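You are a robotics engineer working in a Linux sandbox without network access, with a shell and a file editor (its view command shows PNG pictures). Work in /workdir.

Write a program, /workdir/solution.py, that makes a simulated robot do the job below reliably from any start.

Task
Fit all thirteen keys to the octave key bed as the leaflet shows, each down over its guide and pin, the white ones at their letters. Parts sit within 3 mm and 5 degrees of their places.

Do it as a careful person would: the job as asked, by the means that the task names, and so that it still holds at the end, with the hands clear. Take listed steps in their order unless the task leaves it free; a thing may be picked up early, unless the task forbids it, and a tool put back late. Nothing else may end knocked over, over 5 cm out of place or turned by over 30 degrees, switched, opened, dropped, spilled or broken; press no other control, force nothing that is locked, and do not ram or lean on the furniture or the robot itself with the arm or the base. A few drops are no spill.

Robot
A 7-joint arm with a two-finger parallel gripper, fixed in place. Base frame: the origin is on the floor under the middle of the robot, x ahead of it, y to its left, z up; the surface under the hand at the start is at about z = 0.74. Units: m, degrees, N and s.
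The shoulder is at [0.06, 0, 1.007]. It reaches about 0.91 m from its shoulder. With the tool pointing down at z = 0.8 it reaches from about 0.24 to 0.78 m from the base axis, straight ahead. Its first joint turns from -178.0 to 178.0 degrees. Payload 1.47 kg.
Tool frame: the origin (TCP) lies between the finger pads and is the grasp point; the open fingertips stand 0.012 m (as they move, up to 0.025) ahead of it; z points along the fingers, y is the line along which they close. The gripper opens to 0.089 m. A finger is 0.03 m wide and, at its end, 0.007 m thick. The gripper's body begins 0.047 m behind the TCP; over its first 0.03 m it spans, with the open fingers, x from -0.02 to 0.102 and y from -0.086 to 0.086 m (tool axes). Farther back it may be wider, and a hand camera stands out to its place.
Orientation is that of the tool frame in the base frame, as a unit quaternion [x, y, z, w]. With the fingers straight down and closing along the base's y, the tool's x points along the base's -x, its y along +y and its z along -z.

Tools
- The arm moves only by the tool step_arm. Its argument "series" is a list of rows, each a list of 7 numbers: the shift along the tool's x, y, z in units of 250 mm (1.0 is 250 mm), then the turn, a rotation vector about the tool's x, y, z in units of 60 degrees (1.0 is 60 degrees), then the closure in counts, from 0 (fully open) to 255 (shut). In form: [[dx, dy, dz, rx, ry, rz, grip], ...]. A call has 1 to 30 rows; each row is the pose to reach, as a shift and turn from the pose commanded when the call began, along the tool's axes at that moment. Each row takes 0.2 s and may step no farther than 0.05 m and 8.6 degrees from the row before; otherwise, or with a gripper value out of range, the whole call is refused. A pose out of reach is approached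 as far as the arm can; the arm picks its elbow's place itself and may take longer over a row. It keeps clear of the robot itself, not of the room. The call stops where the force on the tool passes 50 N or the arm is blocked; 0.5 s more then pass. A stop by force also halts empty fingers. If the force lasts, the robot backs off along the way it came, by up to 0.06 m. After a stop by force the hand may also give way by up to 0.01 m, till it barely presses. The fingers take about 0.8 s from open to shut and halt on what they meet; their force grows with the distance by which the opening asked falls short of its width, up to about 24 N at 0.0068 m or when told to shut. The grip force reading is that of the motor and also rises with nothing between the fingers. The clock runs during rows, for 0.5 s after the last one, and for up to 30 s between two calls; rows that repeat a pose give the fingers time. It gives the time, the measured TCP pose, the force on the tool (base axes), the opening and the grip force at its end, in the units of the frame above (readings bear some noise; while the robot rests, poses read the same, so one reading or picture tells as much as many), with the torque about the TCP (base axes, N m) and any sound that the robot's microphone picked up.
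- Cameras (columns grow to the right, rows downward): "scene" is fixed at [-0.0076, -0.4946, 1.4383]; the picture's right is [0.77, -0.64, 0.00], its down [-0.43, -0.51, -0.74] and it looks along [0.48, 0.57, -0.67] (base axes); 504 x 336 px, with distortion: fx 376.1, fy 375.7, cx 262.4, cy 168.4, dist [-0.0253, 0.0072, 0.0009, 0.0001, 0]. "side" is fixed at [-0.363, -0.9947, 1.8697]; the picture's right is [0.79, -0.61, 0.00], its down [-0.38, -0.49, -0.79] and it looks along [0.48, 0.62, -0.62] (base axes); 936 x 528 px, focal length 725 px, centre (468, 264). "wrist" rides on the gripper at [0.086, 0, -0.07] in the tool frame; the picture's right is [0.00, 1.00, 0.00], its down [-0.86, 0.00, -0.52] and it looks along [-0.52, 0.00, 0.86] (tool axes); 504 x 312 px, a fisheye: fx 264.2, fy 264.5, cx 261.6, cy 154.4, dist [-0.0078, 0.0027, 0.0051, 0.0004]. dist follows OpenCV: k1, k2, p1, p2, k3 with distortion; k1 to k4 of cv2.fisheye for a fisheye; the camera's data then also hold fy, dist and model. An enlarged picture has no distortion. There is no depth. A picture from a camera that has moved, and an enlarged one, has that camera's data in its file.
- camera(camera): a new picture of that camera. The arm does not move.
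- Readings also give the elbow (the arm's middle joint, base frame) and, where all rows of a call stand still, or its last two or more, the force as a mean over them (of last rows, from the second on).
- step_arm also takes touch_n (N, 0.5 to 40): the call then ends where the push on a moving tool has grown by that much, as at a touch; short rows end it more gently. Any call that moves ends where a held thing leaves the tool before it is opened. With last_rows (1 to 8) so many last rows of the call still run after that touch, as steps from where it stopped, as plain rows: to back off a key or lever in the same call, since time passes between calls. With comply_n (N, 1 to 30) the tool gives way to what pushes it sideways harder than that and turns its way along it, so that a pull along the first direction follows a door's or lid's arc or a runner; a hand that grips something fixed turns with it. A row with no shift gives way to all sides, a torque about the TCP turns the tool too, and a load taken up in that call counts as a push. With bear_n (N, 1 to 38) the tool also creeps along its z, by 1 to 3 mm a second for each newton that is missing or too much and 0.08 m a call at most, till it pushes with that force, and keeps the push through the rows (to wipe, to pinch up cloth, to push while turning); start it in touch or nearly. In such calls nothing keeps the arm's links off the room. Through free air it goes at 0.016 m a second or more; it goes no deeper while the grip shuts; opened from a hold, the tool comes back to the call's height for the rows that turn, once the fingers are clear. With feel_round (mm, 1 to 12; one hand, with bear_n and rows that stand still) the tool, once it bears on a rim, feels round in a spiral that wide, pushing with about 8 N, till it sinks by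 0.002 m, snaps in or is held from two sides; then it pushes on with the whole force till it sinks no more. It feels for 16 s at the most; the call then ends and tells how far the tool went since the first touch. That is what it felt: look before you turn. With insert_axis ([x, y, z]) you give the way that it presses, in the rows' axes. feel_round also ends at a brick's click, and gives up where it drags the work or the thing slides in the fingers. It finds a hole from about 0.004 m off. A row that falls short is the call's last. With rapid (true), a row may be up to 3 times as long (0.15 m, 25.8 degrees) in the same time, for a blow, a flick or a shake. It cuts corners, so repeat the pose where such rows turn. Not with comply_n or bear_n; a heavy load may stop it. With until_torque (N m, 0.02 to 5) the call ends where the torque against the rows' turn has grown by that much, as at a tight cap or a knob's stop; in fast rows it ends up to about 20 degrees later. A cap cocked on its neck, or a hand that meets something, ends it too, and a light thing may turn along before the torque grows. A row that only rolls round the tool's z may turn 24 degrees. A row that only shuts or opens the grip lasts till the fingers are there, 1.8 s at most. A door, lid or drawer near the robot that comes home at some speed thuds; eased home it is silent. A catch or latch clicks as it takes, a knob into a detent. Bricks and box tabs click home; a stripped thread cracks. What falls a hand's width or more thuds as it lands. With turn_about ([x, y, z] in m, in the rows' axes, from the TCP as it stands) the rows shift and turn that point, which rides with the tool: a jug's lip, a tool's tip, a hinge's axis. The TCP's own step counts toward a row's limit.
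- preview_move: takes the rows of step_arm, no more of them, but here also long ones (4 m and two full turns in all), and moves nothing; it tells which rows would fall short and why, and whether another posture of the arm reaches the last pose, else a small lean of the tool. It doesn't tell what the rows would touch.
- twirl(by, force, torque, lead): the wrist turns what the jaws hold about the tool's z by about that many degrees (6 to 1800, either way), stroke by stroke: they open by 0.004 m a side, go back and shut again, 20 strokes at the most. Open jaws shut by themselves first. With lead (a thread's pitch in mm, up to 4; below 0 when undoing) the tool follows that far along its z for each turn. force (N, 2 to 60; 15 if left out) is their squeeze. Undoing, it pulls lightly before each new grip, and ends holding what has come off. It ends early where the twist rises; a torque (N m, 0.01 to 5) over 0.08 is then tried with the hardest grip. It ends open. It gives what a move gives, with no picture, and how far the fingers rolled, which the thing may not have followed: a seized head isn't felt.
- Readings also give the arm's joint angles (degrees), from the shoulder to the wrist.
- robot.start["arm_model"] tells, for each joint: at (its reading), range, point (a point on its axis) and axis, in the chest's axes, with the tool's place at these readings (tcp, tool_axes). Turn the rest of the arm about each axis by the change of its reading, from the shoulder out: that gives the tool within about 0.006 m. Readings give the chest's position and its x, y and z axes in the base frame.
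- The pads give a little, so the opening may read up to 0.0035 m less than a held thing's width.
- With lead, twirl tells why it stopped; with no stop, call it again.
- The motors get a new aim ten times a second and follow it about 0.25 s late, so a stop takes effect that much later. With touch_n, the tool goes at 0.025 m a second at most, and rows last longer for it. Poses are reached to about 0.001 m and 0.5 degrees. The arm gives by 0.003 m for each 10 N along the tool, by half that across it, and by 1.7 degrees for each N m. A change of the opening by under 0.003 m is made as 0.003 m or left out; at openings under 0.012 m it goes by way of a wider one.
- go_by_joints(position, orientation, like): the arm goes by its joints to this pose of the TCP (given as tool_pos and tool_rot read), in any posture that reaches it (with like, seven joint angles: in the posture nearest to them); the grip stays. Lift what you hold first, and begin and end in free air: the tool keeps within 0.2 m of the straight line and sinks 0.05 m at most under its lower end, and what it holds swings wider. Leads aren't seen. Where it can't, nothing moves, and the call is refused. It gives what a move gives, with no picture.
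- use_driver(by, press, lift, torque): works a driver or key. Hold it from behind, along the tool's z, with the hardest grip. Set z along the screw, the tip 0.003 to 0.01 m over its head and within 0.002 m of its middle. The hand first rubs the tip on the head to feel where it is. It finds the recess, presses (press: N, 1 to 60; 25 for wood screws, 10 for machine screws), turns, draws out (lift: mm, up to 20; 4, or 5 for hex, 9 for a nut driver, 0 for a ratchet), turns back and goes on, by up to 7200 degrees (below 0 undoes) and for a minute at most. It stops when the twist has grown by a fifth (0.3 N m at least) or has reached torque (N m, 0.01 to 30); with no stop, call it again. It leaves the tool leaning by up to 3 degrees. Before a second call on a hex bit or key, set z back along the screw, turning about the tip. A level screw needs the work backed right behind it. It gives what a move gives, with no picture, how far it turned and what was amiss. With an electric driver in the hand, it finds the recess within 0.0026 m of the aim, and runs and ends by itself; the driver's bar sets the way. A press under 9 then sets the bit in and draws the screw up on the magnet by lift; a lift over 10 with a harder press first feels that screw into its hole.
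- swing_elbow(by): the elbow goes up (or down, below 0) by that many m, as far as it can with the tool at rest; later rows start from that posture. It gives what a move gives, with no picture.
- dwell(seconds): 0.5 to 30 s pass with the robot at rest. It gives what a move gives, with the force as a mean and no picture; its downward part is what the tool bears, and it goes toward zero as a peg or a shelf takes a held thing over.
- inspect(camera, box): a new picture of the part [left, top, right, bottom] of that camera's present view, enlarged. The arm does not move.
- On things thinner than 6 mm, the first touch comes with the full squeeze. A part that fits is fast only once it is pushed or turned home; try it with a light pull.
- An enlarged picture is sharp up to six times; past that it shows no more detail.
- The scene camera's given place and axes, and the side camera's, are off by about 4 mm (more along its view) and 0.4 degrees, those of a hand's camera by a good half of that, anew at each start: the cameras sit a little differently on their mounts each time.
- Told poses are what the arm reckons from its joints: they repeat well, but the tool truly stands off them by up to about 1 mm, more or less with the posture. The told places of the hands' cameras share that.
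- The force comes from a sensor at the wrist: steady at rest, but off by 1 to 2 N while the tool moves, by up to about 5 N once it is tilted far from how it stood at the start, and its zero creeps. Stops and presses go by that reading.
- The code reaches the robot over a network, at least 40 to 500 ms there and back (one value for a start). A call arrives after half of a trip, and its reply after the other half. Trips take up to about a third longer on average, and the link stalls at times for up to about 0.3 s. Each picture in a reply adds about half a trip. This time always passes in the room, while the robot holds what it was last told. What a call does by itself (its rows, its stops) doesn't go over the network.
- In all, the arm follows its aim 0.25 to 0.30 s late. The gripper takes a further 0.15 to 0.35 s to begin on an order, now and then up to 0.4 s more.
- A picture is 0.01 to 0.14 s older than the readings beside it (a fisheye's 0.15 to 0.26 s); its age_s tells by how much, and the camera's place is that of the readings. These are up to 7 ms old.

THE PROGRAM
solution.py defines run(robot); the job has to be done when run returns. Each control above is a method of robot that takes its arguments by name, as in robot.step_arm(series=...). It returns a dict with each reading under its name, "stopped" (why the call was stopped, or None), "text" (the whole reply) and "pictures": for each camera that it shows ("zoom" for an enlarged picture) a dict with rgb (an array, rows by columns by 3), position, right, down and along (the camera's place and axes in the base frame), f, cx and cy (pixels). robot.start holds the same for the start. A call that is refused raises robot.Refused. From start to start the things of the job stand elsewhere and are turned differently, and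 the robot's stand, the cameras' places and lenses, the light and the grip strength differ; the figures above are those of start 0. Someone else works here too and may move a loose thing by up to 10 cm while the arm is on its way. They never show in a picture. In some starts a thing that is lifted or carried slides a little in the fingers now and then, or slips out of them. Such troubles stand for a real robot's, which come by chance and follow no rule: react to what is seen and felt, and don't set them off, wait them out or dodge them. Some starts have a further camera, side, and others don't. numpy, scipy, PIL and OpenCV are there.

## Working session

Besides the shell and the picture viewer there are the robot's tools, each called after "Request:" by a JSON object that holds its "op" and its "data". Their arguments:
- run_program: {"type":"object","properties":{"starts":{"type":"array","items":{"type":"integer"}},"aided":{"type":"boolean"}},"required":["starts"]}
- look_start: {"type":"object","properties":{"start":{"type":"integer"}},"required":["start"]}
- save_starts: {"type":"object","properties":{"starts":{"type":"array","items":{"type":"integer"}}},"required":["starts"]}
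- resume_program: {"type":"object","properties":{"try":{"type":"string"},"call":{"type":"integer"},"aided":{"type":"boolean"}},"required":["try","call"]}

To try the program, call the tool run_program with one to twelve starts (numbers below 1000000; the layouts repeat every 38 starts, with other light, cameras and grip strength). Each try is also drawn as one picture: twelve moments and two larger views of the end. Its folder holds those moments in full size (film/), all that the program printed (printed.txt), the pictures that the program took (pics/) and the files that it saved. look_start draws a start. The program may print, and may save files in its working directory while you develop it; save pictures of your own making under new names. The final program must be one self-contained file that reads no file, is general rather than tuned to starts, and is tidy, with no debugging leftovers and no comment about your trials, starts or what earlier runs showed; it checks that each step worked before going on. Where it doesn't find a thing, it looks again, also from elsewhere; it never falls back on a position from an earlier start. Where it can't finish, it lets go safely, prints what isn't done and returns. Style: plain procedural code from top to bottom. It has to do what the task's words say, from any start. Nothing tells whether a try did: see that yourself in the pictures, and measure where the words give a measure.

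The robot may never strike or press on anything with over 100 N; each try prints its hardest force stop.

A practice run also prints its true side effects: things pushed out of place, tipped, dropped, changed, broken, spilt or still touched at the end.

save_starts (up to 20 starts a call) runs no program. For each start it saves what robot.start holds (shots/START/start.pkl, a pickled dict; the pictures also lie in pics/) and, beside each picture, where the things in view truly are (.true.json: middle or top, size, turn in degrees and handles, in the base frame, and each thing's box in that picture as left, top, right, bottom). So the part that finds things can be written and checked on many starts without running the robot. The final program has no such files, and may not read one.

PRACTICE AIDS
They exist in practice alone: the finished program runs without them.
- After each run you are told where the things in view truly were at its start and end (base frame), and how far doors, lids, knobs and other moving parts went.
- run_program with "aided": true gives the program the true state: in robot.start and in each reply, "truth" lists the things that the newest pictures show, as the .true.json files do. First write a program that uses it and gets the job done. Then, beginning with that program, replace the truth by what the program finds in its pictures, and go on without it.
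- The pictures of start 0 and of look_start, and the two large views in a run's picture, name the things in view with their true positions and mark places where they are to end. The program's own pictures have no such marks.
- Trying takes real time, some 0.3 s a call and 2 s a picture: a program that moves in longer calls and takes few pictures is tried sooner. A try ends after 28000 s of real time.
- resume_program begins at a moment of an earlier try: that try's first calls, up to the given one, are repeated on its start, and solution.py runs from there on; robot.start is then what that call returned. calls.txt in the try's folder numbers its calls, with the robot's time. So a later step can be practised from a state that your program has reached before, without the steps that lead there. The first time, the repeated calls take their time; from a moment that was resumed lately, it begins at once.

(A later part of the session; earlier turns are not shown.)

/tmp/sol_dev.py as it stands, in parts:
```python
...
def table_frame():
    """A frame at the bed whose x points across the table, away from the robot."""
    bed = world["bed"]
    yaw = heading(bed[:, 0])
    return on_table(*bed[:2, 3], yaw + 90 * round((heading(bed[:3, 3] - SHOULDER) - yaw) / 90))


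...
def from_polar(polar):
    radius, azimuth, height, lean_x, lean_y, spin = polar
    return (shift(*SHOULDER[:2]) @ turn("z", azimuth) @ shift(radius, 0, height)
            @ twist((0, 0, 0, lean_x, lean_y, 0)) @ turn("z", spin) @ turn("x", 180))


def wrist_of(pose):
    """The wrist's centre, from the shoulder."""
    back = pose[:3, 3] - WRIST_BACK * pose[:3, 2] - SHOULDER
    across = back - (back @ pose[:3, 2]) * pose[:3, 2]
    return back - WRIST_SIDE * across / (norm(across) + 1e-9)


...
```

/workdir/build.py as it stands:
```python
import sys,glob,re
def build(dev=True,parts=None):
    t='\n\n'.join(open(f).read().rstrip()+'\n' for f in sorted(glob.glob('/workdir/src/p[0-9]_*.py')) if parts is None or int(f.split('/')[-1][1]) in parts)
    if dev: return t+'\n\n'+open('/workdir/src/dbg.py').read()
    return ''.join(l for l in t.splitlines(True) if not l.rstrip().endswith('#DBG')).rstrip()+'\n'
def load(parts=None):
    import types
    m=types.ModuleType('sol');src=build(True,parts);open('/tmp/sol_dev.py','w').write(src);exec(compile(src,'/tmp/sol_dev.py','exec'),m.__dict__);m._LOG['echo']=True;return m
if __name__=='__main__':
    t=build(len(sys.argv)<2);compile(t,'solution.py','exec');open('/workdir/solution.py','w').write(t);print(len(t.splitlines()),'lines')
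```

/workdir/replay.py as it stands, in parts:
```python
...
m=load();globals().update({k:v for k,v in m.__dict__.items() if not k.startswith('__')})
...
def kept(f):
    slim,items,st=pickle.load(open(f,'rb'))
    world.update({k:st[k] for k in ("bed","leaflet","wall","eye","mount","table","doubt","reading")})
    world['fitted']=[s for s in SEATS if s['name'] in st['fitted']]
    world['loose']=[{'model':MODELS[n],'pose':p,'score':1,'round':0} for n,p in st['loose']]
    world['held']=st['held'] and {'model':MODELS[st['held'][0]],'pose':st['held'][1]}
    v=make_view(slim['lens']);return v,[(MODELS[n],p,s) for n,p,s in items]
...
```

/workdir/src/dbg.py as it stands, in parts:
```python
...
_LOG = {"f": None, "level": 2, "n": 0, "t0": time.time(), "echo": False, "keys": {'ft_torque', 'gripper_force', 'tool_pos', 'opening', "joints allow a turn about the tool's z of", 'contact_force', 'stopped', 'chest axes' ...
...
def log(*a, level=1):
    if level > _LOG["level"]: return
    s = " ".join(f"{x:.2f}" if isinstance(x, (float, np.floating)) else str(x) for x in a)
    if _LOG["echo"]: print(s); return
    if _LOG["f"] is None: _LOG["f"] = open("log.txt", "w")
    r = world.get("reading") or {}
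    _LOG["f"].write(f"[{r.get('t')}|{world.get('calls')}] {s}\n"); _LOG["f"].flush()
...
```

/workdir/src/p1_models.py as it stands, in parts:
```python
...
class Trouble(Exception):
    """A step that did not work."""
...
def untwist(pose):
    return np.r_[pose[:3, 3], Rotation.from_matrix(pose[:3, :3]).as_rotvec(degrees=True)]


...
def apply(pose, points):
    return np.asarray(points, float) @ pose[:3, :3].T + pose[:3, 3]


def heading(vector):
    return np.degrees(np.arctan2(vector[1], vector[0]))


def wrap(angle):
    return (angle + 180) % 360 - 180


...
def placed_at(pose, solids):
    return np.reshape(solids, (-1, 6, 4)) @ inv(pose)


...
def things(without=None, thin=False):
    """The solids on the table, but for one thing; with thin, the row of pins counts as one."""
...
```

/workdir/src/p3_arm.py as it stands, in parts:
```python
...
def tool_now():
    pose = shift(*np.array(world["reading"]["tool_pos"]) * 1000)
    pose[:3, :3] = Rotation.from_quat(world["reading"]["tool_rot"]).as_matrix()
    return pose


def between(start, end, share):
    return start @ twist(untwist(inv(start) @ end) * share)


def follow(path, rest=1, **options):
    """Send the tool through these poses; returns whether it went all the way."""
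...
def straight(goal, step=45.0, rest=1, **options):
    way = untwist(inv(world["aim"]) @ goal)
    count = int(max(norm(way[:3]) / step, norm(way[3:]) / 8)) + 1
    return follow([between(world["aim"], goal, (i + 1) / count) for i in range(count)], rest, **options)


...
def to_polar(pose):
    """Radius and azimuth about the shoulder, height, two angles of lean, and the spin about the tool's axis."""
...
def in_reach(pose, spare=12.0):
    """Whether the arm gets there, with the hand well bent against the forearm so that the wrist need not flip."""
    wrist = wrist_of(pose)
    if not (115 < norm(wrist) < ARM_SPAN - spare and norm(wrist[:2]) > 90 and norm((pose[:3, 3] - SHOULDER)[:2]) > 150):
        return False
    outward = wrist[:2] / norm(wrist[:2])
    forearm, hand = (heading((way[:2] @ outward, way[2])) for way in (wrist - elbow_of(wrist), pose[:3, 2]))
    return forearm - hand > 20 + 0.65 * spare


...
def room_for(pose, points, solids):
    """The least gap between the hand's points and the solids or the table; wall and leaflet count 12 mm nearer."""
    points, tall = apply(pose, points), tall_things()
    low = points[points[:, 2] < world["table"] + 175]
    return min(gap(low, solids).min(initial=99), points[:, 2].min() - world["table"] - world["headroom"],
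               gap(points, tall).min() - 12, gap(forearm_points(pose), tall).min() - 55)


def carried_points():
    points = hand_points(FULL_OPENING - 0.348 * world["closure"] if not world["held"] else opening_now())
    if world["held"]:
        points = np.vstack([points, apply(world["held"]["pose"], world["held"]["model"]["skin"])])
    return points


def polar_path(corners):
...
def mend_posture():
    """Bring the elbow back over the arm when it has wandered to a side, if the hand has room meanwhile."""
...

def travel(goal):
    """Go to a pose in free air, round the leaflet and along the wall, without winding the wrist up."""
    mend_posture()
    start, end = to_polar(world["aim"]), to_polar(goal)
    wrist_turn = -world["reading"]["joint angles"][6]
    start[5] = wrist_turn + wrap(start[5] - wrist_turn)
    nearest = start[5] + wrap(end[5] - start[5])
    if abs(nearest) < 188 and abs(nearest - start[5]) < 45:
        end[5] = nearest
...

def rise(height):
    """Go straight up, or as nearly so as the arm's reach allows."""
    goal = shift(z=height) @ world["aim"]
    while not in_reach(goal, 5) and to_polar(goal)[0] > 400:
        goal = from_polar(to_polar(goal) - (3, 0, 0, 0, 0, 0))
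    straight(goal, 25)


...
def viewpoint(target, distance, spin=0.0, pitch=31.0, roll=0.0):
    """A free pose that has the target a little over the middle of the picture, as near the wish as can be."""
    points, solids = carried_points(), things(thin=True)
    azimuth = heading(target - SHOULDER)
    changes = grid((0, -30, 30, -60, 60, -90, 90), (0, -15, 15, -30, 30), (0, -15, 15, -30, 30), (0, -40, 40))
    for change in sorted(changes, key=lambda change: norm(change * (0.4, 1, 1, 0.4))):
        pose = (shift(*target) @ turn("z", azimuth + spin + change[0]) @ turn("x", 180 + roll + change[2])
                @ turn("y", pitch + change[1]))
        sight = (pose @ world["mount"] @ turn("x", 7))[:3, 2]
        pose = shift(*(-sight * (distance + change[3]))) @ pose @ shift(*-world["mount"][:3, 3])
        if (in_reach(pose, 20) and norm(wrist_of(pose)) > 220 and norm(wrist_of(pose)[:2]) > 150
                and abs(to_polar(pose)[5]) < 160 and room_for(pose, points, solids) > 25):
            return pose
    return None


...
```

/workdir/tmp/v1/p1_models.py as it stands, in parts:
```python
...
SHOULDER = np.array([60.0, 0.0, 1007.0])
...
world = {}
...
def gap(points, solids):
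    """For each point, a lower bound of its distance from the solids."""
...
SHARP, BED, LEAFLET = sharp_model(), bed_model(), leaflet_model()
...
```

```bash
cd /workdir && cat > /tmp/q3.py <<'EOF'
from replay import *
R=[]
for f in sorted(glob.glob('runs/02[134]_start*/log.txt')):
    goal=None;q=np.zeros(7);prev=None
    for l in open(f):
        if '] travel [' in l: goal=np.array([float(x) for x in l.split('[')[2].split(']')[0].split()]);q0=q
        elif '] follow' in l: q=np.array(eval(l.split(' q ')[1].split(' F ')[0]))
        elif '] posture [' in l: q=np.array(eval('['+l.split('[')[4].split(']')[0]+']'))
        elif ('look_from the arm' in l or ']   miss' in l) and goal is not None:
            w=wrist_of(from_polar(goal));R.append((f[9:-8],'look_from' in l,goal,q0,q,norm(w[:2]),heading(w),w[2],norm(w),prev));prev=(round(norm(w[:2])),round(heading(w)),round(w[2]));goal=None
print(len(R))
for r in R:
    if abs(r[3][2])<40 and abs(r[4][2])>62 or r[1]: print(r[0],int(r[1]),r[2].round(),r[3].round()[:3],r[4].round()[:4],'wrist r,az,z',round(r[5]),round(r[6]),round(r[7]),'from',r[9])
A=np.array([(r[5],abs(r[4][2])) for r in R if abs(r[3][2])<40])
for lo,hi in ((0,170),(170,200),(200,230),(230,260),(260,300),(300,400),(400,700)):
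    a=A[(A[:,0]>=lo)&(A[:,0]<hi),1];print(lo,hi,len(a),np.percentile(a,[50,90,100]))
EOF
python3 - < /tmp/q3.py
```

```text
2227
start12 0 [ 425.   38.  861.   -0.   -0. -179.] [61. 24.  1.] [-46.   5.  84. 135.] wrist r,az,z 349 38 101 from (487, 62, 105)
start16 0 [355.  21. 907. -45. -29. -39.] [ -2. -28.  21.] [-16. -42.  64. 162.] wrist r,az,z 225 57 40 from (269, 27, 236)
start16 0 [443. -24. 862.   0.  -0.  17.] [ 60. -36.   2.] [ 46.  11. -71. 131.] wrist r,az,z 367 -24 102 from (229, 73, 218)
start22 0 [349. -17. 963.  33. -17.  12.] [ 48. -30.   2.] [ 39. -74. -67. 151.] wrist r,az,z 240 -46 139 from (219, 60, 103)
start37 0 [ 581.   43. 1033.  -21.  -23.  -42.] [-28. -28.  14.] [-59. -18. 102. 110.] wrist r,az,z 423 54 210 from (254, -16, 199)
start17 0 [ 349.   35.  862.   -0.   -0. -175.] [39. 25. 11.] [-84.  28. 119. 149.] wrist r,az,z 273 35 102 from (485, 49, 105)
start18 0 [403.  14. 908. -44. -30. -37.] [ 12. -22.   1.] [-31. -26.  64. 152.] wrist r,az,z 259 43 38 from (284, 15, 233)
start20 0 [369. -26. 908.  51. -11.  78.] [  8. -39.   0.] [ 35. -53. -84. 146.] wrist r,az,z 308 -59 58 from (205, 9, 232)
start20 0 [424. -15. 866.   0.   0.  20.] [ 125. -113.  -26.] [  93. -104.  -67.  128.] wrist r,az,z 348 -15 106 from (579, -37, 59)
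start21 0 [ 526.   39. 1032.  -20.  -23.  -41.] [-32. -32.   7.] [-38. -30.  75. 122.] wrist r,az,z 368 51 209 from (234, -29, 200)
start23 0 [369.  16. 963.  33. -17.  11.] [ 76. -27.   3.] [ 73. -67. -67. 149.] wrist r,az,z 255 -11 139 from (232, 88, 101)
start24 0 [ 590.   68. 1107.  -17.  -38.  -24.] [ 18. -16.  23.] [  2. -10.  67. 114.] wrist r,az,z 383 77 238 from (318, 41, 233)
start26 0 [292. -11. 910.  44. -10.  15.] [ 12. -30.   1.] [ 23. -50. -65. 158.] wrist r,az,z 236 -51 82 from (240, 15, 196)
start26 0 [ 466.   42. 1032.  -19.  -25.  -37.] [-46. -30.  14.] [-27. -49.  63. 132.] wrist r,az,z 303 55 207 from (245, -35, 203)
start26 1 [ 226.  105. 1032.  -31.    5. -100.] [ 37. -55. -19.] [148. -46. -21. 142.] wrist r,az,z 218 142 240 from (152, 17, 198)
start26 0 [287. -10. 962.  34. -14.  16.] [ 67. -27.   2.] [ 43. -98. -63. 156.] wrist r,az,z 198 -47 142 from (245, 78, 127)
start26 0 [336. -10. 962.  33. -16.  13.] [ 49. -33.  11.] [ 41. -73. -65. 153.] wrist r,az,z 230 -41 140 from (211, 71, 103)
start26 1 [ 226.  105. 1032.  -31.    5. -100.] [ 37. -55. -19.] [148. -46. -22. 142.] wrist r,az,z 218 142 240 from (152, 17, 198)
start26 1 [248.  88. 957. -45.  -3. -87.] [ 75. -53.  -2.] [160. -42. -36. 152.] wrist r,az,z 231 134 130 from (158, 87, 156)
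start26 1 [256.  86. 962. -35. -13. -19.] [ 60. -27.   2.] [136. -46. -18. 157.] wrist r,az,z 181 130 145 from (259, 61, 230)
start27 0 [362.  16. 915. -51. -10. -79.] [ 14. -35.   1.] [-24. -16.  65. 144.] wrist r,az,z 303 50 65 from (225, 20, 234)
start28 1 [ 397.  111. 1033.  -29.  -11.  -68.] [ 83. -48.  17.] [174. -41. -40. 135.] wrist r,az,z 298 133 224 from (195, 119, 215)
start28 1 [ 397.  111. 1033.  -29.  -11.  -68.] [ 84. -48.  17.] [174. -40. -40. 135.] wrist r,az,z 298 133 224 from (195, 119, 215)
start28 1 [280. 107. 958. -45.  -5. -83.] [174. -40. -40.] [174. -41. -40. 135.] wrist r,az,z 246 148 128 from (298, 133, 224)
start28 1 [290. 105. 963. -34. -14. -16.] [ 84. -20.  -1.] [164. -46. -37. 148.] wrist r,az,z 199 143 143 from (295, 83, 230)
start28 0 [473. 109. 963. -31. -19.  -7.] [84. 18. 14.] [ 10.  14. 116. 130.] wrist r,az,z 341 128 136 from (487, 96, 230)
start30 0 [ 401.   17.  862.   -0.   -0. -124.] [-32. -42.   1.] [-71. -45.  82. 136.] wrist r,az,z 325 17 102 from (203, -41, 229)
start32 0 [ 577.   35. 1033.  -20.  -23.  -41.] [-35. -27.  13.] [-65. -16. 100. 111.] wrist r,az,z 418 45 209 from (258, -24, 199)
start33 0 [369. -26. 912.  51. -11.  78.] [  9. -34.   1.] [ 35. -63. -85. 146.] wrist r,az,z 308 -60 61 from (231, 14, 234)
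0 170 52 [16.85 38.23 57.5 ]
170 200 78 [18.65 35.77 63.3 ]
200 230 93 [16.8  41.76 64.2 ]
230 260 140 [24.2  48.22 67.1 ]
260 300 180 [ 14.45  45.31 119.1 ]
300 400 632 [ 14.    36.07 116.2 ]
400 700 1001 [ 10.5  26.1 101.9]
```

```bash
cd /workdir && cat > /tmp/x.py <<'EOF'
from replay import *
R=[]
for r in sorted(glob.glob('runs/02[134]_start*')):
    f=sorted(glob.glob(r+'/dbg/*keys.pkl'))[0]
    st=pickle.load(open(f,'rb'))[2]
    if st['wall'] is None: print(r,'no wall');continue
    lf=placed_at(st['leaflet'],LEAFLET['solids']) if st['leaflet'] is not None else None
    R.append((round(gap(SHOULDER[None],st['wall'])[0]),round(gap(np.array([[60,0,900.]]),lf)[0]) if lf is not None else -1,round(heading(st['bed'][:3,3]-SHOULDER)),round(norm((st['bed'][:3,3]-SHOULDER)[:2])),r[9:]))
for x in sorted(R): print(x,end=' ')
EOF
python3 - < /tmp/x.py
```

```text
(339, 614, -11, 368, 'start11') (342, 580, -8, 416, 'start20') (345, 636, -8, 413, 'start33') (394, 689, 45, 529, 'start25') (395, 672, -4, 459, 'start13') (398, 599, -3, 408, 'start27') (403, 657, -1, 487, 'start18') (439, 728, 49, 545, 'start42') (443, 599, 5, 434, 'start16') (443, 716, 48, 550, 'start2') (444, 696, 48, 517, 'start30') (446, 734, 47, 569, 'start36') (454, 604, 4, 407, 'start10') (488, 719, 54, 559, 'start23') (490, 565, 16, 357, 'start21') (490, 607, 13, 400, 'start22') (494, 605, 14, 405, 'start32') (494, 609, 13, 318, 'start26') (513, 660, 10, 438, 'start19') (524, 780, 56, 620, 'start29') (528, 668, 21, 431, 'start35') (530, 745, 56, 567, 'start9') (531, 728, 57, 541, 'start12') (532, 715, 58, 500, 'start1') (536, 707, 59, 538, 'start24') (539, 766, 56, 611, 'start34') (540, 656, 15, 493, 'start15') (544, 680, 60, 502, 'start3') (549, 708, 56, 564, 'start17') (553, 613, 23, 406, 'start37') (578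, 734, 63, 535, 'start28') (587, 722, 64, 575, 'start14') 
```

```bash
cd /workdir && python3 - <<'EOF'
p='src/p3_arm.py';s=open(p).read()
old=s[s.index("def travel"):s.index("def rise")]
new='''def free_path(goal):
    """Poses that lead to the goal round the leaflet and along the wall, without winding the wrist up."""
    start, end = to_polar(world["aim"]), to_polar(goal)
    wrist_turn = -world["reading"]["joint angles"][6]
    start[5] = wrist_turn + wrap(start[5] - wrist_turn)
    nearest = start[5] + wrap(end[5] - start[5])
    if abs(nearest) < 188 and abs(nearest - start[5]) < 45:
        end[5] = nearest
    points, solids = carried_points(), things(thin=True)
    needed = min(12.0, room_for(world["aim"], points, solids) - 1, room_for(goal, points, solids) - 1)
    routes = [[start, end]]
    for height, pull in itertools.product((0, 40, 120), (0, 70, 160, 280)):
        corners = [start.copy(), start.copy(), end.copy(), end.copy()]
        for corner in corners:
            corner[2] = max(start[2], end[2]) + height
        for corner in corners[1:3]:
            corner[0] = min(corner[0], max(max(start[0], end[0]) - pull, 300))
        routes += [[start, *corners, end], [start, *corners[1:3], end]]
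    for route in routes:
        path = polar_path(route) or [goal]
        if all(in_reach(pose, 4) and room_for(pose, points, solids) >= needed for pose in path[:-1]):
            log("travel", to_polar(goal), len(route), len(path))  #DBG
            return path
    raise Trouble("no free way for the hand")


def travel(goal):
    """Go to a pose in free air. A wide swing is made in legs, as it takes the elbow aside."""
    mend_posture()
    path = free_path(goal)
    while path:
        swings = [abs(wrap(heading(wrist_of(pose)) - heading(wrist_of(world["aim"])))) for pose in path]
        count = next((i + 1 for i, swing in enumerate(swings) if swing > 35), len(path)) if max(swings) > 50 else len(path)
        leg, path = path[:count], path[count:]
        if not follow(leg, 2):
            near = not world["reading"]["stopped"] and norm((tool_now() - leg[-1])[:3, 3]) < 25
            if not (near and straight(leg[-1], rest=3)):
                raise Trouble("the arm did not get where it was sent")
        if path:
            mend_posture()
    log("  miss", untwist(inv(goal) @ tool_now()), world["reading"]["joint angles"])  #DBG
    world["aim"] = between(world["aim"], tool_now(), 0.3)


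'''
s=s.replace(old,new)
s=s.replace('''        if (in_reach(pose, 20) and norm(wrist_of(pose)) > 220 and norm(wrist_of(pose)[:2]) > 150
                and abs(to_polar(pose)[5]) < 160 and room_for(pose, points, solids) > 25):''','''        wrist = wrist_of(pose)
        if (in_reach(pose, 20) and norm(wrist) > 220 and norm(wrist[:2]) > 175 and abs(heading(wrist)) < 115
                and abs(to_polar(pose)[5]) < 160 and room_for(pose, points, solids) > 25):''')
open(p,'w').write(s)
EOF
cat > /tmp/x.py <<'EOF'
from replay import *
import time
m._LOG['level']=0
world.update(closure=0,headroom=0)
for r in sorted(glob.glob('runs/02[134]_start*')):
    f=sorted(glob.glob(r+'/dbg/*keys.pkl'))[0];kept(f)
    places = np.array([(-130, -230), (140, -240), (140, 240), (-130, 230), (-190, 0), (270, 300), (270, -300),(0, -330), (0, 330), (110, 0), (-270, -180), (-270, 180)])
    out=[]
    for place in apply(table_frame(), np.c_[places, np.zeros(len(places))]):
        if norm((place - SHOULDER)[:2]) <= 170: out.append('   --  ');continue
        spin=wrap(heading(table_frame()[:, 0]) - heading(place - SHOULDER))
        p=viewpoint(place,400,spin)
        if p is None: out.append('  None ');continue
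        a=(p@world['mount'])[:3,2]
        out.append('%3d/%3d'%(np.degrees(np.arccos(-a[2])),wrap(heading(-p[:3,0])-heading(table_frame()[:,0]))))
    print(r[9:].ljust(8),*out)
EOF
python3 - < /tmp/x.py
```

```text
start1    15/180   0/180   0/-180   0/-180  15/180  14/171   0/-180   0/180   0/-150   0/180  14/-158  15/180
start12    0/-150   0/-180   0/-180   0/-180   0/150  14/171   0/-180   0/-180   0/-150   0/-180  14/-158  15/-180
start16    0/-150   0/-180   0/-180   0/-180  15/158   0/-150   0/-180   0/-180   0/-150   0/-180   0/-150   0/150
start2     0/-180   0/180   0/-180   0/180  15/180  14/171  15/-171   0/-180   0/-150   0/180   0/-150  15/180
start22    0/-149   0/-180   0/-180   0/-180  14/158   0/-149   0/-179   0/-180   0/-150   0/-180   0/-149   0/150
start3     0/-150   0/-179   0/-179   0/-179  15/-180   0/-150   0/-180   0/180   0/-150   0/-180  15/-158  15/-180
start37   14/-158   0/-180   0/-180   0/-180   0/150   0/-150   0/-180   0/-180   0/-150   0/-180    --     0/150
start9     0/-150   0/180   0/180   0/-180   0/150  14/-120   0/-180   0/-180   0/-150   0/180  15/-158  15/180
start10    0/-150   0/-180   0/-180   0/-180  14/158   0/-150   0/180   0/180   0/-150   0/180   0/-150   0/150
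start11    0/-180   0/-180   0/-180   0/150  15/171   0/-150   0/-180   0/-180  21/175   0/-180   0/-150    --  
start13    0/-180   0/-180   0/-180   0/-180  14/158   0/-180   0/-180   0/-180   0/-150   0/-180   0/-150   0/150
start14    0/-150   0/180   0/180   0/180   0/150  14/-120   0/180   0/180   0/-150   0/180  14/158  15/180
start15    0/-150   0/-180   0/-180   0/-180  14/158   0/-150   0/-180   0/-180   0/-150   0/-180  15/171   0/-180
start17    0/-150   0/-180   0/-180   0/-180   0/150  14/-180   0/-180   0/-180   0/-150   0/-180  15/-158  15/-180
start18    0/180   0/-180   0/-180   0/150  15/-158   0/-150   0/-180   0/-180   0/-150   0/-180   0/-180  14/-171
start19    0/-150   0/-180   0/-180   0/-180  15/-171   0/-180   0/-180   0/-180   0/-150   0/-180    --     0/-180
start20    0/-180   0/-180   0/-180  15/150  15/-158   0/-150   0/-180   0/-180   0/-150   0/-180   0/-180    --  
start21   15/171   0/-180   0/-180   0/-180  14/158   0/-150   0/-180   0/-180  15/171   0/-180    --    15/-180
start23    0/180   0/180   0/180   0/180   0/150  14/171   0/180   0/180   0/-150   0/180   0/-150  15/180
start24    0/-150   0/-180   0/-180   0/-180   0/150  14/171   0/-180   0/-180   0/-150   0/-180  14/-158  15/-180
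start25    0/-179   0/-180   0/-179   0/-180  15/-179   0/-150   0/150   0/-179   0/-150   0/-179   0/-150  15/150
start26    0/-150   0/-180   0/-179   0/-179    --     0/-150   0/-179   0/-179   0/-150   0/150    --    15/150
start27    0/-180   0/-180   0/-180  15/-180  15/158   0/-149   0/-180   0/-180   0/-150   0/-180   0/-150   0/150
start28   15/-180   0/-180   0/180   0/180  15/-180  15/171   0/180   0/-180   0/-150   0/-180  15/-158  15/-180
start29    0/-180   0/-180   0/-180   0/-180   0/150  20/-165  20/164   0/-180   0/-150   0/-180   0/-150  15/-180
start30    0/-180   0/-180   0/-180   0/-180  15/180   0/-150   0/-180   0/-180   0/-150   0/-180   0/-150  15/-180
start32   15/-158   0/-180   0/-180   0/-180   0/150   0/-150   0/-180   0/-180  15/171   0/-180    --     0/-180
start33    0/-180   0/-180   0/-180  15/-180  14/-158   0/-150   0/-180   0/-180   0/-150   0/-180   0/-150  15/120
start34    0/180   0/180   0/180   0/-180   0/150  20/-165  15/-171   0/180   0/-150   0/180  15/180  15/180
start35   14/-158   0/-180   0/-180   0/-180   0/150   0/-150   0/-180   0/-180  14/171   0/-180    --     0/-180
start36    0/-180   0/-180   0/-180   0/-180  15/-180  15/171  14/-171   0/-180   0/-150   0/-180   0/-150  15/-180
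start42    0/-150   0/180   0/180   0/-180   0/150  14/171   0/180   0/180  14/171   0/180  14/-158  15/180
```

```bash
cd /workdir && python3 build.py && python3 -c "import ast;ast.parse(open('solution.py').read())" && cp solution.py tmp/sol_026.py && cat sm.sh
```

```text
2069 lines
#!/bin/bash
# sm.sh RUN...: summary of runs
for r in "$@"; do for d in /workdir/runs/$r*; do echo "## $(basename $d) $(tail -1 $d/log.txt | cut -d']' -f1)"; grep -E "TROUBLE|TEXT|lay down at|touch on|look_from|NOTE" $d/log.txt | sed 's/np.float64//g; s/  */ /g; s/\[ /[/g' | cut -c1-${W:-150} | head -${N:-14}; done; done
```

Request:
{"op": "run_program", "data": {"starts": [58,66,70,47,64,49,71,50,43,69,45,60]}}

```text
start 58: the program ran to its end; ended at 711 s after 425 calls; force stops 0; side effects: none; picture: runs/026_start58/film.png
truly, at the start (base frame, m): octave key bed middle [0.472, -0.056, 0.762], turned -85.0 degrees; low c note key middle [0.306, -0.087, 0.75], turned 174.0 degrees; d note key middle [0.321, 0.099, 0.75], turned -84.0 degrees; e note key middle [0.529, -0.222, 0.75], turned -104.0 degrees; f note key middle [0.349, -0.387, 0.75], turned -40.0 degrees; g note key middle [0.508, 0.115, 0.75], turned -94.0 degrees; a note key middle [0.594, -0.357, 0.75], turned -89.0 degrees; b note key middle [0.301, 0.258, 0.75], turned -21.0 degrees; high c note key middle [0.424, 0.241, 0.75], turned 134.0 degrees; sharp key middle [0.58, 0.178, 0.755], turned -91.0 degrees; sharp key middle [0.359, 0.151, 0.755], turned -86.0 degrees; sharp key middle [0.553, -0.297, 0.755], turned -72.0 degrees; sharp key middle [0.597, -0.401, 0.755], turned -100.0 degrees; sharp key middle [0.431, -0.298, 0.755], turned -93.0 degrees; key module leaflet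 middle [0.741, -0.073, 0.873], turned -84.0 degrees
truly, at the end (base frame, m): octave key bed middle [0.472, -0.056, 0.762], turned -85.0 degrees; low c note key middle [0.45, 0.024, 0.77], turned -85.0 degrees; d note key middle [0.452, 0.001, 0.77], turned -84.0 degrees; e note key middle [0.454, -0.022, 0.77], turned -85.0 degrees; f note key middle [0.457, -0.046, 0.77], turned -85.0 degrees; g note key middle [0.459, -0.07, 0.77], turned -85.0 degrees; a note key middle [0.461, -0.093, 0.77], turned -85.0 degrees; b note key middle [0.463, -0.116, 0.77], turned -85.0 degrees; high c note key middle [0.466, -0.14, 0.77], turned -84.0 degrees; sharp key middle [0.478, -0.011, 0.775], turned -84.0 degrees; sharp key middle [0.484, -0.079, 0.775], turned -84.0 degrees; sharp key middle [0.488, -0.106, 0.775], turned -85.0 degrees; sharp key middle [0.475, 0.018, 0.775], turned -85.0 degrees; sharp key middle [0.483, -0.052, 0.775], turned -85.0 degrees; key module leaflet middle [0.741, -0.073, 0.873], turned -84.0 degrees
truly, parts that move: notebook cover turns from 0 (shut) to 178 (open) degrees: -0 at the start, -0 to -0 on the way, -0 at the end

start 66: the program ran to its end; ended at 662 s after 369 calls; force stops 0; side effects: none; picture: runs/026_start66/film.png
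truly, at the start (base frame, m): octave key bed middle [0.3, 0.478, 0.762], turned -47.0 degrees; low c note key middle [0.318, 0.262, 0.75], turned -42.0 degrees; d note key middle [0.085, 0.497, 0.75], turned -43.0 degrees; e note key middle [0.509, 0.457, 0.75], turned -46.0 degrees; f note key middle [0.345, 0.134, 0.75], turned -139.0 degrees; g note key middle [0.235, 0.636, 0.75], turned -43.0 degrees; a note key middle [0.5, 0.307, 0.75], turned -45.0 degrees; b note key middle [0.001, 0.587, 0.75], turned -62.0 degrees; high c note key middle [0.112, 0.742, 0.75], turned -47.0 degrees; sharp key middle [0.258, 0.735, 0.755], turned -47.0 degrees; sharp key middle [0.008, 0.51, 0.755], turned -45.0 degrees; sharp key middle [0.541, 0.409, 0.755], turned -56.0 degrees; sharp key middle [0.522, 0.243, 0.755], turned -66.0 degrees; sharp key middle [0.386, 0.227, 0.755], turned -78.0 degrees
truly, at the end (base frame, m): octave key bed middle [0.3, 0.478, 0.762], turned -47.0 degrees; low c note key middle [0.318, 0.262, 0.75], turned -42.0 degrees; d note key middle [0.085, 0.497, 0.75], turned -43.0 degrees; e note key middle [0.509, 0.457, 0.75], turned -46.0 degrees; f note key middle [0.345, 0.134, 0.75], turned -139.0 degrees; g note key middle [0.235, 0.636, 0.75], turned -43.0 degrees; a note key middle [0.499, 0.308, 0.75], turned -46.0 degrees; b note key middle [0.001, 0.587, 0.75], turned -62.0 degrees; high c note key middle [0.112, 0.742, 0.75], turned -47.0 degrees; sharp key middle [0.325, 0.468, 0.775], turned -47.0 degrees; sharp key middle [0.278, 0.518, 0.775], turned -48.0 degrees; sharp key middle [0.306, 0.488, 0.775], turned -47.0 degrees; sharp key middle [0.174, 0.373, 0.79], turned -105.0 degrees; sharp key middle [0.259, 0.54, 0.775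], turned -47.0 degrees
truly, parts that move: notebook cover turns from 0 (shut) to 178 (open) degrees: -0 at the start, -0 to -0 on the way, -0 at the end
Stopped: the key is not where it was
Not fitted: A sharp, low C, D, E, F, G, A, B, high C

start 70: the program ran to its end; ended at 663 s after 417 calls; force stops 0; side effects: none; picture: runs/026_start70/film.png
truly, at the start (base frame, m): octave key bed middle [0.453, 0.098, 0.762], turned 84.0 degrees; low c note key middle [0.341, -0.084, 0.75], turned -76.0 degrees; d note key middle [0.35, 0.267, 0.75], turned -90.0 degrees; e note key middle [0.525, -0.058, 0.75], turned -89.0 degrees; f note key middle [0.294, -0.192, 0.75], turned -84.0 degrees; g note key middle [0.519, 0.27, 0.75], turned -89.0 degrees; a note key middle [0.539, -0.174, 0.75], turned -93.0 degrees; b note key middle [0.371, 0.359, 0.75], turned 89.0 degrees; high c note key middle [0.602, 0.411, 0.75], turned -15.0 degrees; sharp key middle [0.495, 0.316, 0.755], turned -89.0 degrees; sharp key middle [0.301, 0.313, 0.755], turned -95.0 degrees; sharp key middle [0.597, -0.107, 0.755], turned -81.0 degrees; sharp key middle [0.453, -0.255, 0.755], turned -129.0 degrees; sharp key middle [0.369, -0.146, 0.755], turned -95.0 degrees; key module leaflet middle [0.777, 0.156, 0.873], turned -97.0 degrees
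truly, at the end (base frame, m): octave key bed middle [0.453, 0.098, 0.762], turned 84.0 degrees; low c note key middle [0.459, 0.015, 0.77], turned 84.0 degrees; d note key middle [0.461, 0.038, 0.77], turned 84.0 degrees; e note key middle [0.463, 0.062, 0.77], turned 84.0 degrees; f note key middle [0.466, 0.085, 0.77], turned 84.0 degrees; g note key middle [0.468, 0.109, 0.77], turned 84.0 degrees; a note key middle [0.47, 0.132, 0.77], turned 84.0 degrees; b note key middle [0.473, 0.155, 0.77], turned 84.0 degrees; high c note key middle [0.475, 0.179, 0.77], turned 84.0 degrees; sharp key middle [0.437, 0.055, 0.775], turned 84.0 degrees; sharp key middle [0.444, 0.123, 0.775], turned 84.0 degrees; sharp key middle [0.447, 0.15, 0.775], turned 84.0 degrees; sharp key middle [0.442, 0.096, 0.775], turned 84.0 degrees; sharp key middle [0.435, 0.026, 0.775], turned 84.0 degrees; key module leaflet middle [0.777, 0.156, 0.873], turned -97.0 degrees
truly, parts that move: notebook cover turns from 0 (shut) to 178 (open) degrees: -0 at the start, -0 to -0 on the way, -0 at the end

start 47: the program ran to its end; ended at 810 s after 443 calls; force stops 0; side effects: none; picture: runs/026_start47/film.png
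truly, at the start (base frame, m): octave key bed middle [0.377, 0.47, 0.762], turned 134.0 degrees; low c note key middle [0.38, 0.247, 0.75], turned -36.0 degrees; d note key middle [0.16, 0.519, 0.75], turned -39.0 degrees; e note key middle [0.532, 0.41, 0.75], turned -56.0 degrees; f note key middle [0.542, 0.211, 0.75], turned -43.0 degrees; g note key middle [0.295, 0.654, 0.75], turned -48.0 degrees; a note key middle [0.648, 0.374, 0.75], turned -62.0 degrees; b note key middle [0.105, 0.607, 0.75], turned 132.0 degrees; high c note key middle [0.214, 0.802, 0.75], turned -71.0 degrees; sharp key middle [0.268, 0.749, 0.755], turned -51.0 degrees; sharp key middle [0.165, 0.592, 0.755], turned -47.0 degrees; sharp key middle [0.571, 0.38, 0.755], turned -43.0 degrees; sharp key middle [0.672, 0.288, 0.755], turned 122.0 degrees; sharp key middle [0.417, 0.196, 0.755], turned -60.0 degrees
truly, at the end (base frame, m): octave key bed middle [0.377, 0.47, 0.762], turned 134.0 degrees; low c note key middle [0.444, 0.42, 0.77], turned 134.0 degrees; d note key middle [0.428, 0.437, 0.77], turned 134.0 degrees; e note key middle [0.412, 0.454, 0.77], turned 134.0 degrees; f note key middle [0.395, 0.471, 0.77], turned 133.0 degrees; g note key middle [0.379, 0.488, 0.77], turned 134.0 degrees; a note key middle [0.363, 0.505, 0.77], turned 133.0 degrees; b note key middle [0.347, 0.522, 0.77], turned 134.0 degrees; high c note key middle [0.33, 0.54, 0.77], turned 134.0 degrees; sharp key middle [0.335, 0.499, 0.775], turned 133.0 degrees; sharp key middle [0.4, 0.43, 0.775], turned 133.0 degrees; sharp key middle [0.371, 0.46, 0.775], turned 133.0 degrees; sharp key middle [0.353, 0.48, 0.775], turned 133.0 degrees; sharp key middle [0.42, 0.41, 0.775], turned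 133.0 degrees; key module leaflet middle [0.577, 0.689, 0.873], turned -45.0 degrees
truly, parts that move: notebook cover turns from 0 (shut) to 178 (open) degrees: -0 at the start, -0 to -0 on the way, -0 at the end

start 64: the program ran to its end; ended at 764 s after 493 calls; force stops 0; side effects: oct a1 is still touched; picture: runs/026_start64/film.png
truly, at the start (base frame, m): octave key bed middle [0.369, 0.068, 0.762], turned -85.0 degrees; low c note key middle [0.336, -0.094, 0.75], turned -98.0 degrees; d note key middle [0.302, 0.248, 0.75], turned -103.0 degrees; e note key middle [0.521, -0.091, 0.75], turned -97.0 degrees; f note key middle [0.304, -0.214, 0.75], turned -117.0 degrees; g note key middle [0.511, 0.23, 0.75], turned -90.0 degrees; a note key middle [0.54, -0.237, 0.75], turned 103.0 degrees; b note key middle [0.304, 0.383, 0.75], turned -103.0 degrees; high c note key middle [0.575, 0.408, 0.75], turned 46.0 degrees; sharp key middle [0.438, 0.331, 0.755], turned 142.0 degrees; sharp key middle [0.331, 0.313, 0.755], turned 107.0 degrees; sharp key middle [0.5, -0.156, 0.755], turned -91.0 degrees; sharp key middle [0.503, -0.305, 0.755], turned 102.0 degrees; sharp key middle [0.312, -0.145, 0.755], turned -86.0 degrees
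truly, at the end (base frame, m): octave key bed middle [0.369, 0.068, 0.762], turned -85.0 degrees; low c note key middle [0.348, 0.15, 0.77], turned -85.0 degrees; d note key middle [0.35, 0.126, 0.77], turned -85.0 degrees; e note key middle [0.353, 0.102, 0.77], turned -85.0 degrees; f note key middle [0.354, 0.079, 0.77], turned -85.0 degrees; g note key middle [0.356, 0.055, 0.77], turned -85.0 degrees; a note key middle [0.534, -0.221, 0.874], turned -26.0 degrees; b note key middle [0.304, 0.383, 0.75], turned -103.0 degrees; high c note key middle [0.575, 0.408, 0.75], turned 46.0 degrees; sharp key middle [0.38, 0.073, 0.775], turned -85.0 degrees; sharp key middle [0.376, 0.114, 0.775], turned -85.0 degrees; sharp key middle [0.382, 0.046, 0.775], turned -85.0 degrees; sharp key middle [0.374, 0.143, 0.775], turned -85.0 degrees; sharp key middle [0.385, 0.019, 0.775], turned -86.0 degrees; notebook cover middle [0.547, -0.543, 0.767], turned to -0.0 degrees (shut 0.0, open 178.0); blue notebook middle [0.547, -0.542, 0.758], turned -92.0 degrees
truly, parts that move: notebook cover turns from 0 (shut) to 178 (open) degrees: -0 at the start, -0 to -0 on the way, -0 at the end
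Stopped: something lies where the key was to be set down
Not fitted: A, B, high C
while letting go: something lies where the key was to be set down
while letting go: no free place to set the key down
while letting go: no free place to set the key down

start 49: the program ran to its end; ended at 674 s after 443 calls; force stops 0; side effects: none; picture: runs/026_start49/film.png
truly, at the start (base frame, m): octave key bed middle [0.42, -0.07, 0.762], turned -86.0 degrees; low c note key middle [0.295, -0.232, 0.75], turned -77.0 degrees; d note key middle [0.314, 0.099, 0.75], turned -98.0 degrees; e note key middle [0.553, -0.244, 0.75], turned -88.0 degrees; f note key middle [0.301, -0.371, 0.75], turned 89.0 degrees; g note key middle [0.559, 0.105, 0.75], turned -93.0 degrees; a note key middle [0.522, -0.33, 0.75], turned -87.0 degrees; b note key middle [0.305, 0.205, 0.75], turned -140.0 degrees; high c note key middle [0.591, 0.251, 0.75], turned -155.0 degrees; sharp key middle [0.531, 0.145, 0.755], turned -92.0 degrees; sharp key middle [0.412, 0.229, 0.755], turned -38.0 degrees; sharp key middle [0.489, -0.288, 0.755], turned -88.0 degrees; sharp key middle [0.535, -0.419, 0.755], turned -5.0 degrees; sharp key middle [0.336, -0.315, 0.755], turned -69.0 degrees
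truly, at the end (base frame, m): octave key bed middle [0.42, -0.07, 0.762], turned -86.0 degrees; low c note key middle [0.4, 0.011, 0.77], turned -86.0 degrees; d note key middle [0.402, -0.012, 0.77], turned -86.0 degrees; e note key middle [0.403, -0.035, 0.77], turned -86.0 degrees; f note key middle [0.405, -0.059, 0.77], turned -86.0 degrees; g note key middle [0.407, -0.083, 0.77], turned -86.0 degrees; a note key middle [0.408, -0.106, 0.77], turned -86.0 degrees; b note key middle [0.41, -0.129, 0.77], turned -86.0 degrees; high c note key middle [0.412, -0.154, 0.77], turned -86.0 degrees; sharp key middle [0.433, -0.092, 0.775], turned -86.0 degrees; sharp key middle [0.428, -0.024, 0.775], turned -86.0 degrees; sharp key middle [0.431, -0.065, 0.775], turned -86.0 degrees; sharp key middle [0.426, 0.004, 0.775], turned -86.0 degrees; sharp key middle [0.435, -0.119, 0.775], turned -85.0 degrees; key module leaflet middle [0.767, -0.043, 0.873], turned -88.0 degrees
truly, parts that move: notebook cover turns from 0 (shut) to 178 (open) degrees: -0 at the start, -0 to -0 on the way, -0 at the end

start 71: the program ran to its end; ended at 600 s after 422 calls; force stops 0; side effects: none; picture: runs/026_start71/film.png
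truly, at the start (base frame, m): octave key bed middle [0.468, -0.059, 0.762], turned -96.0 degrees; low c note key middle [0.378, -0.235, 0.75], turned -88.0 degrees; d note key middle [0.39, 0.104, 0.75], turned -83.0 degrees; e note key middle [0.578, -0.232, 0.75], turned -79.0 degrees; f note key middle [0.426, -0.381, 0.75], turned 22.0 degrees; g note key middle [0.58, 0.111, 0.75], turned -95.0 degrees; a note key middle [0.564, -0.34, 0.75], turned -87.0 degrees; b note key middle [0.373, 0.236, 0.75], turned -87.0 degrees; high c note key middle [0.596, 0.251, 0.75], turned -21.0 degrees; sharp key middle [0.575, 0.156, 0.755], turned -93.0 degrees; sharp key middle [0.387, 0.167, 0.755], turned -63.0 degrees; sharp key middle [0.579, -0.29, 0.755], turned -84.0 degrees; sharp key middle [0.583, -0.418, 0.755], turned -26.0 degrees; sharp key middle [0.395, -0.277, 0.755], turned 81.0 degrees
truly, at the end (base frame, m): octave key bed middle [0.468, -0.059, 0.762], turned -96.0 degrees; low c note key middle [0.463, 0.025, 0.77], turned -97.0 degrees; d note key middle [0.461, 0.002, 0.77], turned -96.0 degrees; e note key middle [0.458, -0.022, 0.77], turned -96.0 degrees; f note key middle [0.455, -0.046, 0.77], turned -96.0 degrees; g note key middle [0.452, -0.069, 0.77], turned -97.0 degrees; a note key middle [0.45, -0.092, 0.77], turned -96.0 degrees; b note key middle [0.447, -0.115, 0.77], turned -96.0 degrees; high c note key middle [0.445, -0.139, 0.77], turned -96.0 degrees; sharp key middle [0.484, -0.015, 0.775], turned -96.0 degrees; sharp key middle [0.473, -0.11, 0.775], turned -97.0 degrees; sharp key middle [0.479, -0.056, 0.775], turned -96.0 degrees; sharp key middle [0.487, 0.013, 0.775], turned -96.0 degrees; sharp key middle [0.476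, -0.083, 0.775], turned -97.0 degrees; key module leaflet middle [0.801, 0.032, 0.873], turned -100.0 degrees
truly, parts that move: notebook cover turns from 0 (shut) to 178 (open) degrees: -0 at the start, -0 to -0 on the way, -0 at the end

start 50: the program ran to its end; ended at 1028 s after 598 calls; force stops 0; side effects: none; picture: runs/026_start50/film.png
truly, at the start (base frame, m): octave key bed middle [0.352, 0.456, 0.762], turned 132.0 degrees; low c note key middle [0.358, 0.231, 0.75], turned 129.0 degrees; d note key middle [0.129, 0.481, 0.75], turned -62.0 degrees; e note key middle [0.522, 0.405, 0.75], turned -47.0 degrees; f note key middle [0.433, 0.166, 0.75], turned 132.0 degrees; g note key middle [0.273, 0.609, 0.75], turned 132.0 degrees; a note key middle [0.605, 0.338, 0.75], turned -43.0 degrees; b note key middle [0.02, 0.597, 0.75], turned 150.0 degrees; high c note key middle [0.181, 0.749, 0.75], turned 68.0 degrees; sharp key middle [0.252, 0.661, 0.755], turned -48.0 degrees; sharp key middle [0.056, 0.497, 0.755], turned -36.0 degrees; sharp key middle [0.619, 0.408, 0.755], turned 134.0 degrees; sharp key middle [0.691, 0.32, 0.755], turned 108.0 degrees; sharp key middle [0.295, 0.254, 0.755], turned -29.0 degrees
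truly, at the end (base frame, m): octave key bed middle [0.352, 0.456, 0.762], turned 132.0 degrees; low c note key middle [0.418, 0.405, 0.77], turned 132.0 degrees; d note key middle [0.402, 0.422, 0.77], turned 132.0 degrees; e note key middle [0.386, 0.439, 0.77], turned 133.0 degrees; f note key middle [0.37, 0.457, 0.77], turned 132.0 degrees; g note key middle [0.354, 0.474, 0.77], turned 132.0 degrees; a note key middle [0.338, 0.492, 0.77], turned 132.0 degrees; b note key middle [0.323, 0.509, 0.77], turned 132.0 degrees; high c note key middle [0.307, 0.526, 0.77], turned 132.0 degrees; sharp key middle [0.346, 0.446, 0.775], turned 132.0 degrees; sharp key middle [0.374, 0.416, 0.775], turned 132.0 degrees; sharp key middle [0.328, 0.466, 0.775], turned 133.0 degrees; sharp key middle [0.31, 0.486, 0.775], turned 132.0 degrees; sharp key middle [0.393, 0.394, 0.775], turned 132.0 degrees; key module leaflet middle [0.547, 0.687, 0.873], turned -42.0 degrees
truly, parts that move: notebook cover turns from 0 (shut) to 178 (open) degrees: -0 at the start, -0 to -0 on the way, -0 at the end

start 43: the program ran to its end; ended at 1017 s after 592 calls; force stops 0; side effects: none; picture: runs/026_start43/film.png
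truly, at the start (base frame, m): octave key bed middle [0.498, 0.022, 0.762], turned -88.0 degrees; low c note key middle [0.308, -0.1, 0.75], turned 180.0 degrees; d note key middle [0.322, 0.071, 0.75], turned -173.0 degrees; e note key middle [0.557, -0.132, 0.75], turned -100.0 degrees; f note key middle [0.371, -0.246, 0.75], turned -95.0 degrees; g note key middle [0.491, 0.213, 0.75], turned -91.0 degrees; a note key middle [0.565, -0.236, 0.75], turned -83.0 degrees; b note key middle [0.428, 0.342, 0.75], turned -92.0 degrees; high c note key middle [0.637, 0.305, 0.75], turned -86.0 degrees; sharp key middle [0.549, 0.26, 0.755], turned -95.0 degrees; sharp key middle [0.345, 0.277, 0.755], turned 127.0 degrees; sharp key middle [0.578, -0.189, 0.755], turned -95.0 degrees; sharp key middle [0.64, -0.306, 0.755], turned -116.0 degrees; sharp key middle [0.359, -0.201, 0.755], turned -90.0 degrees; key module leaflet middle [0.812, 0.014, 0.873], turned -81.0 degrees
truly, at the end (base frame, m): octave key bed middle [0.498, 0.022, 0.762], turned -88.0 degrees; low c note key middle [0.481, 0.104, 0.77], turned -88.0 degrees; d note key middle [0.482, 0.08, 0.77], turned -88.0 degrees; e note key middle [0.482, 0.057, 0.77], turned -88.0 degrees; f note key middle [0.483, 0.033, 0.77], turned -88.0 degrees; g note key middle [0.484, 0.009, 0.77], turned -88.0 degrees; a note key middle [0.485, -0.014, 0.77], turned -88.0 degrees; b note key middle [0.486, -0.038, 0.77], turned -88.0 degrees; high c note key middle [0.487, -0.061, 0.77], turned -88.0 degrees; sharp key middle [0.51, -0.001, 0.775], turned -87.0 degrees; sharp key middle [0.508, 0.026, 0.775], turned -88.0 degrees; sharp key middle [0.511, -0.028, 0.775], turned -88.0 degrees; sharp key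 middle [0.507, 0.067, 0.775], turned -88.0 degrees; sharp key middle [0.506, 0.096, 0.775], turned -88.0 degrees; key module leaflet middle [0.812, 0.014, 0.873], turned -81.0 degrees
truly, parts that move: notebook cover turns from 0 (shut) to 178 (open) degrees: -0 at the start, -0 to -0 on the way, -0 at the end

start 69: the program ran to its end; ended at 638 s after 443 calls; force stops 0; side effects: none; picture: runs/026_start69/film.png
truly, at the start (base frame, m): octave key bed middle [0.388, 0.441, 0.762], turned -47.0 degrees; low c note key middle [0.435, 0.249, 0.75], turned -33.0 degrees; d note key middle [0.198, 0.479, 0.75], turned 143.0 degrees; e note key middle [0.555, 0.379, 0.75], turned -55.0 degrees; f note key middle [0.524, 0.149, 0.75], turned -72.0 degrees; g note key middle [0.325, 0.613, 0.75], turned -49.0 degrees; a note key middle [0.648, 0.317, 0.75], turned -48.0 degrees; b note key middle [0.108, 0.608, 0.75], turned -66.0 degrees; high c note key middle [0.358, 0.792, 0.75], turned 156.0 degrees; sharp key middle [0.272, 0.677, 0.755], turned -27.0 degrees; sharp key middle [0.134, 0.529, 0.755], turned -63.0 degrees; sharp key middle [0.584, 0.337, 0.755], turned -42.0 degrees; sharp key middle [0.701, 0.284, 0.755], turned -19.0 degrees; sharp key middle [0.479, 0.213, 0.755], turned -55.0 degrees
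truly, at the end (base frame, m): octave key bed middle [0.388, 0.441, 0.762], turned -47.0 degrees; low c note key middle [0.322, 0.492, 0.77], turned -47.0 degrees; d note key middle [0.338, 0.475, 0.77], turned -47.0 degrees; e note key middle [0.354, 0.458, 0.77], turned -47.0 degrees; f note key middle [0.37, 0.441, 0.77], turned -47.0 degrees; g note key middle [0.386, 0.423, 0.77], turned -47.0 degrees; a note key middle [0.402, 0.406, 0.77], turned -47.0 degrees; b note key middle [0.418, 0.389, 0.77], turned -47.0 degrees; high c note key middle [0.434, 0.371, 0.77], turned -47.0 degrees; sharp key middle [0.366, 0.482, 0.775], turned -47.0 degrees; sharp key middle [0.431, 0.412, 0.775], turned -47.0 degrees; sharp key middle [0.412, 0.432, 0.775], turned -47.0 degrees; sharp key middle [0.347, 0.503, 0.775], turned -47.0 degrees; sharp key middle [0.394, 0.452, 0.775], turned -47.0 degrees; key module leaflet middle [0.68, 0.619, 0.873], turned -41.0 degrees
truly, parts that move: notebook cover turns from 0 (shut) to 178 (open) degrees: -0 at the start, -0 to -0 on the way, -0 at the end

start 45: the program ran to its end; ended at 697 s after 402 calls; force stops 0; side effects: none; picture: runs/026_start45/film.png
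truly, at the start (base frame, m): octave key bed middle [0.339, 0.405, 0.762], turned -41.0 degrees; low c note key middle [0.395, 0.21, 0.75], turned -36.0 degrees; d note key middle [0.162, 0.446, 0.75], turned -46.0 degrees; e note key middle [0.514, 0.355, 0.75], turned 135.0 degrees; f note key middle [0.551, 0.149, 0.75], turned 20.0 degrees; g note key middle [0.282, 0.579, 0.75], turned -42.0 degrees; a note key middle [0.628, 0.275, 0.75], turned -45.0 degrees; b note key middle [0.026, 0.481, 0.75], turned 55.0 degrees; high c note key middle [0.211, 0.709, 0.75], turned -28.0 degrees; sharp key middle [0.269, 0.659, 0.755], turned -57.0 degrees; sharp key middle [0.133, 0.552, 0.755], turned 103.0 degrees; sharp key middle [0.567, 0.307, 0.755], turned 175.0 degrees; sharp key middle [0.715, 0.261, 0.755], turned 157.0 degrees; sharp key middle [0.441, 0.176, 0.755], turned -44.0 degrees
truly, at the end (base frame, m): octave key bed middle [0.339, 0.405, 0.762], turned -41.0 degrees; low c note key middle [0.268, 0.449, 0.77], turned -41.0 degrees; d note key middle [0.285, 0.434, 0.77], turned -41.0 degrees; e note key middle [0.303, 0.418, 0.77], turned -41.0 degrees; f note key middle [0.321, 0.403, 0.77], turned -41.0 degrees; g note key middle [0.339, 0.387, 0.77], turned -41.0 degrees; a note key middle [0.356, 0.371, 0.77], turned -41.0 degrees; b note key middle [0.374, 0.356, 0.77], turned -41.0 degrees; high c note key middle [0.392, 0.34, 0.77], turned -41.0 degrees; sharp key middle [0.344, 0.416, 0.775], turned -41.0 degrees; sharp key middle [0.291, 0.461, 0.775], turned -41.0 degrees; sharp key middle [0.312, 0.443, 0.775], turned -41.0 degrees; sharp key middle [0.364, 0.398, 0.775], turned -41.0 degrees; sharp key middle [0.384, 0.381,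 0.775], turned -41.0 degrees; key module leaflet middle [0.547, 0.633, 0.873], turned -49.0 degrees
truly, parts that move: notebook cover turns from 0 (shut) to 178 (open) degrees: -0 at the start, -0 to -0 on the way, -0 at the end

start 60: the program ran to its end; ended at 704 s after 424 calls; force stops 0; side effects: none; picture: runs/026_start60/film.png
truly, at the start (base frame, m): octave key bed middle [0.449, 0.09, 0.762], turned -84.0 degrees; low c note key middle [0.335, -0.079, 0.75], turned -81.0 degrees; d note key middle [0.304, 0.262, 0.75], turned -88.0 degrees; e note key middle [0.518, -0.099, 0.75], turned -81.0 degrees; f note key middle [0.314, -0.22, 0.75], turned -98.0 degrees; g note key middle [0.526, 0.244, 0.75], turned -92.0 degrees; a note key middle [0.503, -0.194, 0.75], turned -91.0 degrees; b note key middle [0.386, 0.385, 0.75], turned 77.0 degrees; high c note key middle [0.581, 0.403, 0.75], turned -24.0 degrees; sharp key middle [0.604, 0.294, 0.755], turned -90.0 degrees; sharp key middle [0.448, 0.313, 0.755], turned -76.0 degrees; sharp key middle [0.513, -0.151, 0.755], turned -90.0 degrees; sharp key middle [0.58, -0.252, 0.755], turned -63.0 degrees; sharp key middle [0.307, -0.151, 0.755], turned -68.0 degrees; key module leaflet middle [0.761, 0.021, 0.873], turned -81.0 degrees
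truly, at the end (base frame, m): octave key bed middle [0.449, 0.09, 0.762], turned -84.0 degrees; low c note key middle [0.427, 0.171, 0.77], turned -84.0 degrees; d note key middle [0.429, 0.147, 0.77], turned -84.0 degrees; e note key middle [0.432, 0.124, 0.77], turned -84.0 degrees; f note key middle [0.434, 0.1, 0.77], turned -84.0 degrees; g note key middle [0.437, 0.077, 0.77], turned -84.0 degrees; a note key middle [0.439, 0.053, 0.77], turned -84.0 degrees; b note key middle [0.442, 0.03, 0.77], turned -84.0 degrees; high c note key middle [0.444, 0.006, 0.77], turned -84.0 degrees; sharp key middle [0.462, 0.068, 0.775], turned -84.0 degrees; sharp key middle [0.456, 0.135, 0.775], turned -84.0 degrees; sharp key middle [0.46, 0.095, 0.775], turned -84.0 degrees; sharp key middle [0.453, 0.164, 0.775], turned -84.0 degrees; sharp key middle [0.466, 0.041, 0.775], turned -84.0 degrees; key module leaflet middle [0.761, 0.021, 0.873], turned -81.0 degrees
truly, parts that move: notebook cover turns from 0 (shut) to 178 (open) degrees: -0 at the start, -0 to -0 on the way, -0 at the end
```

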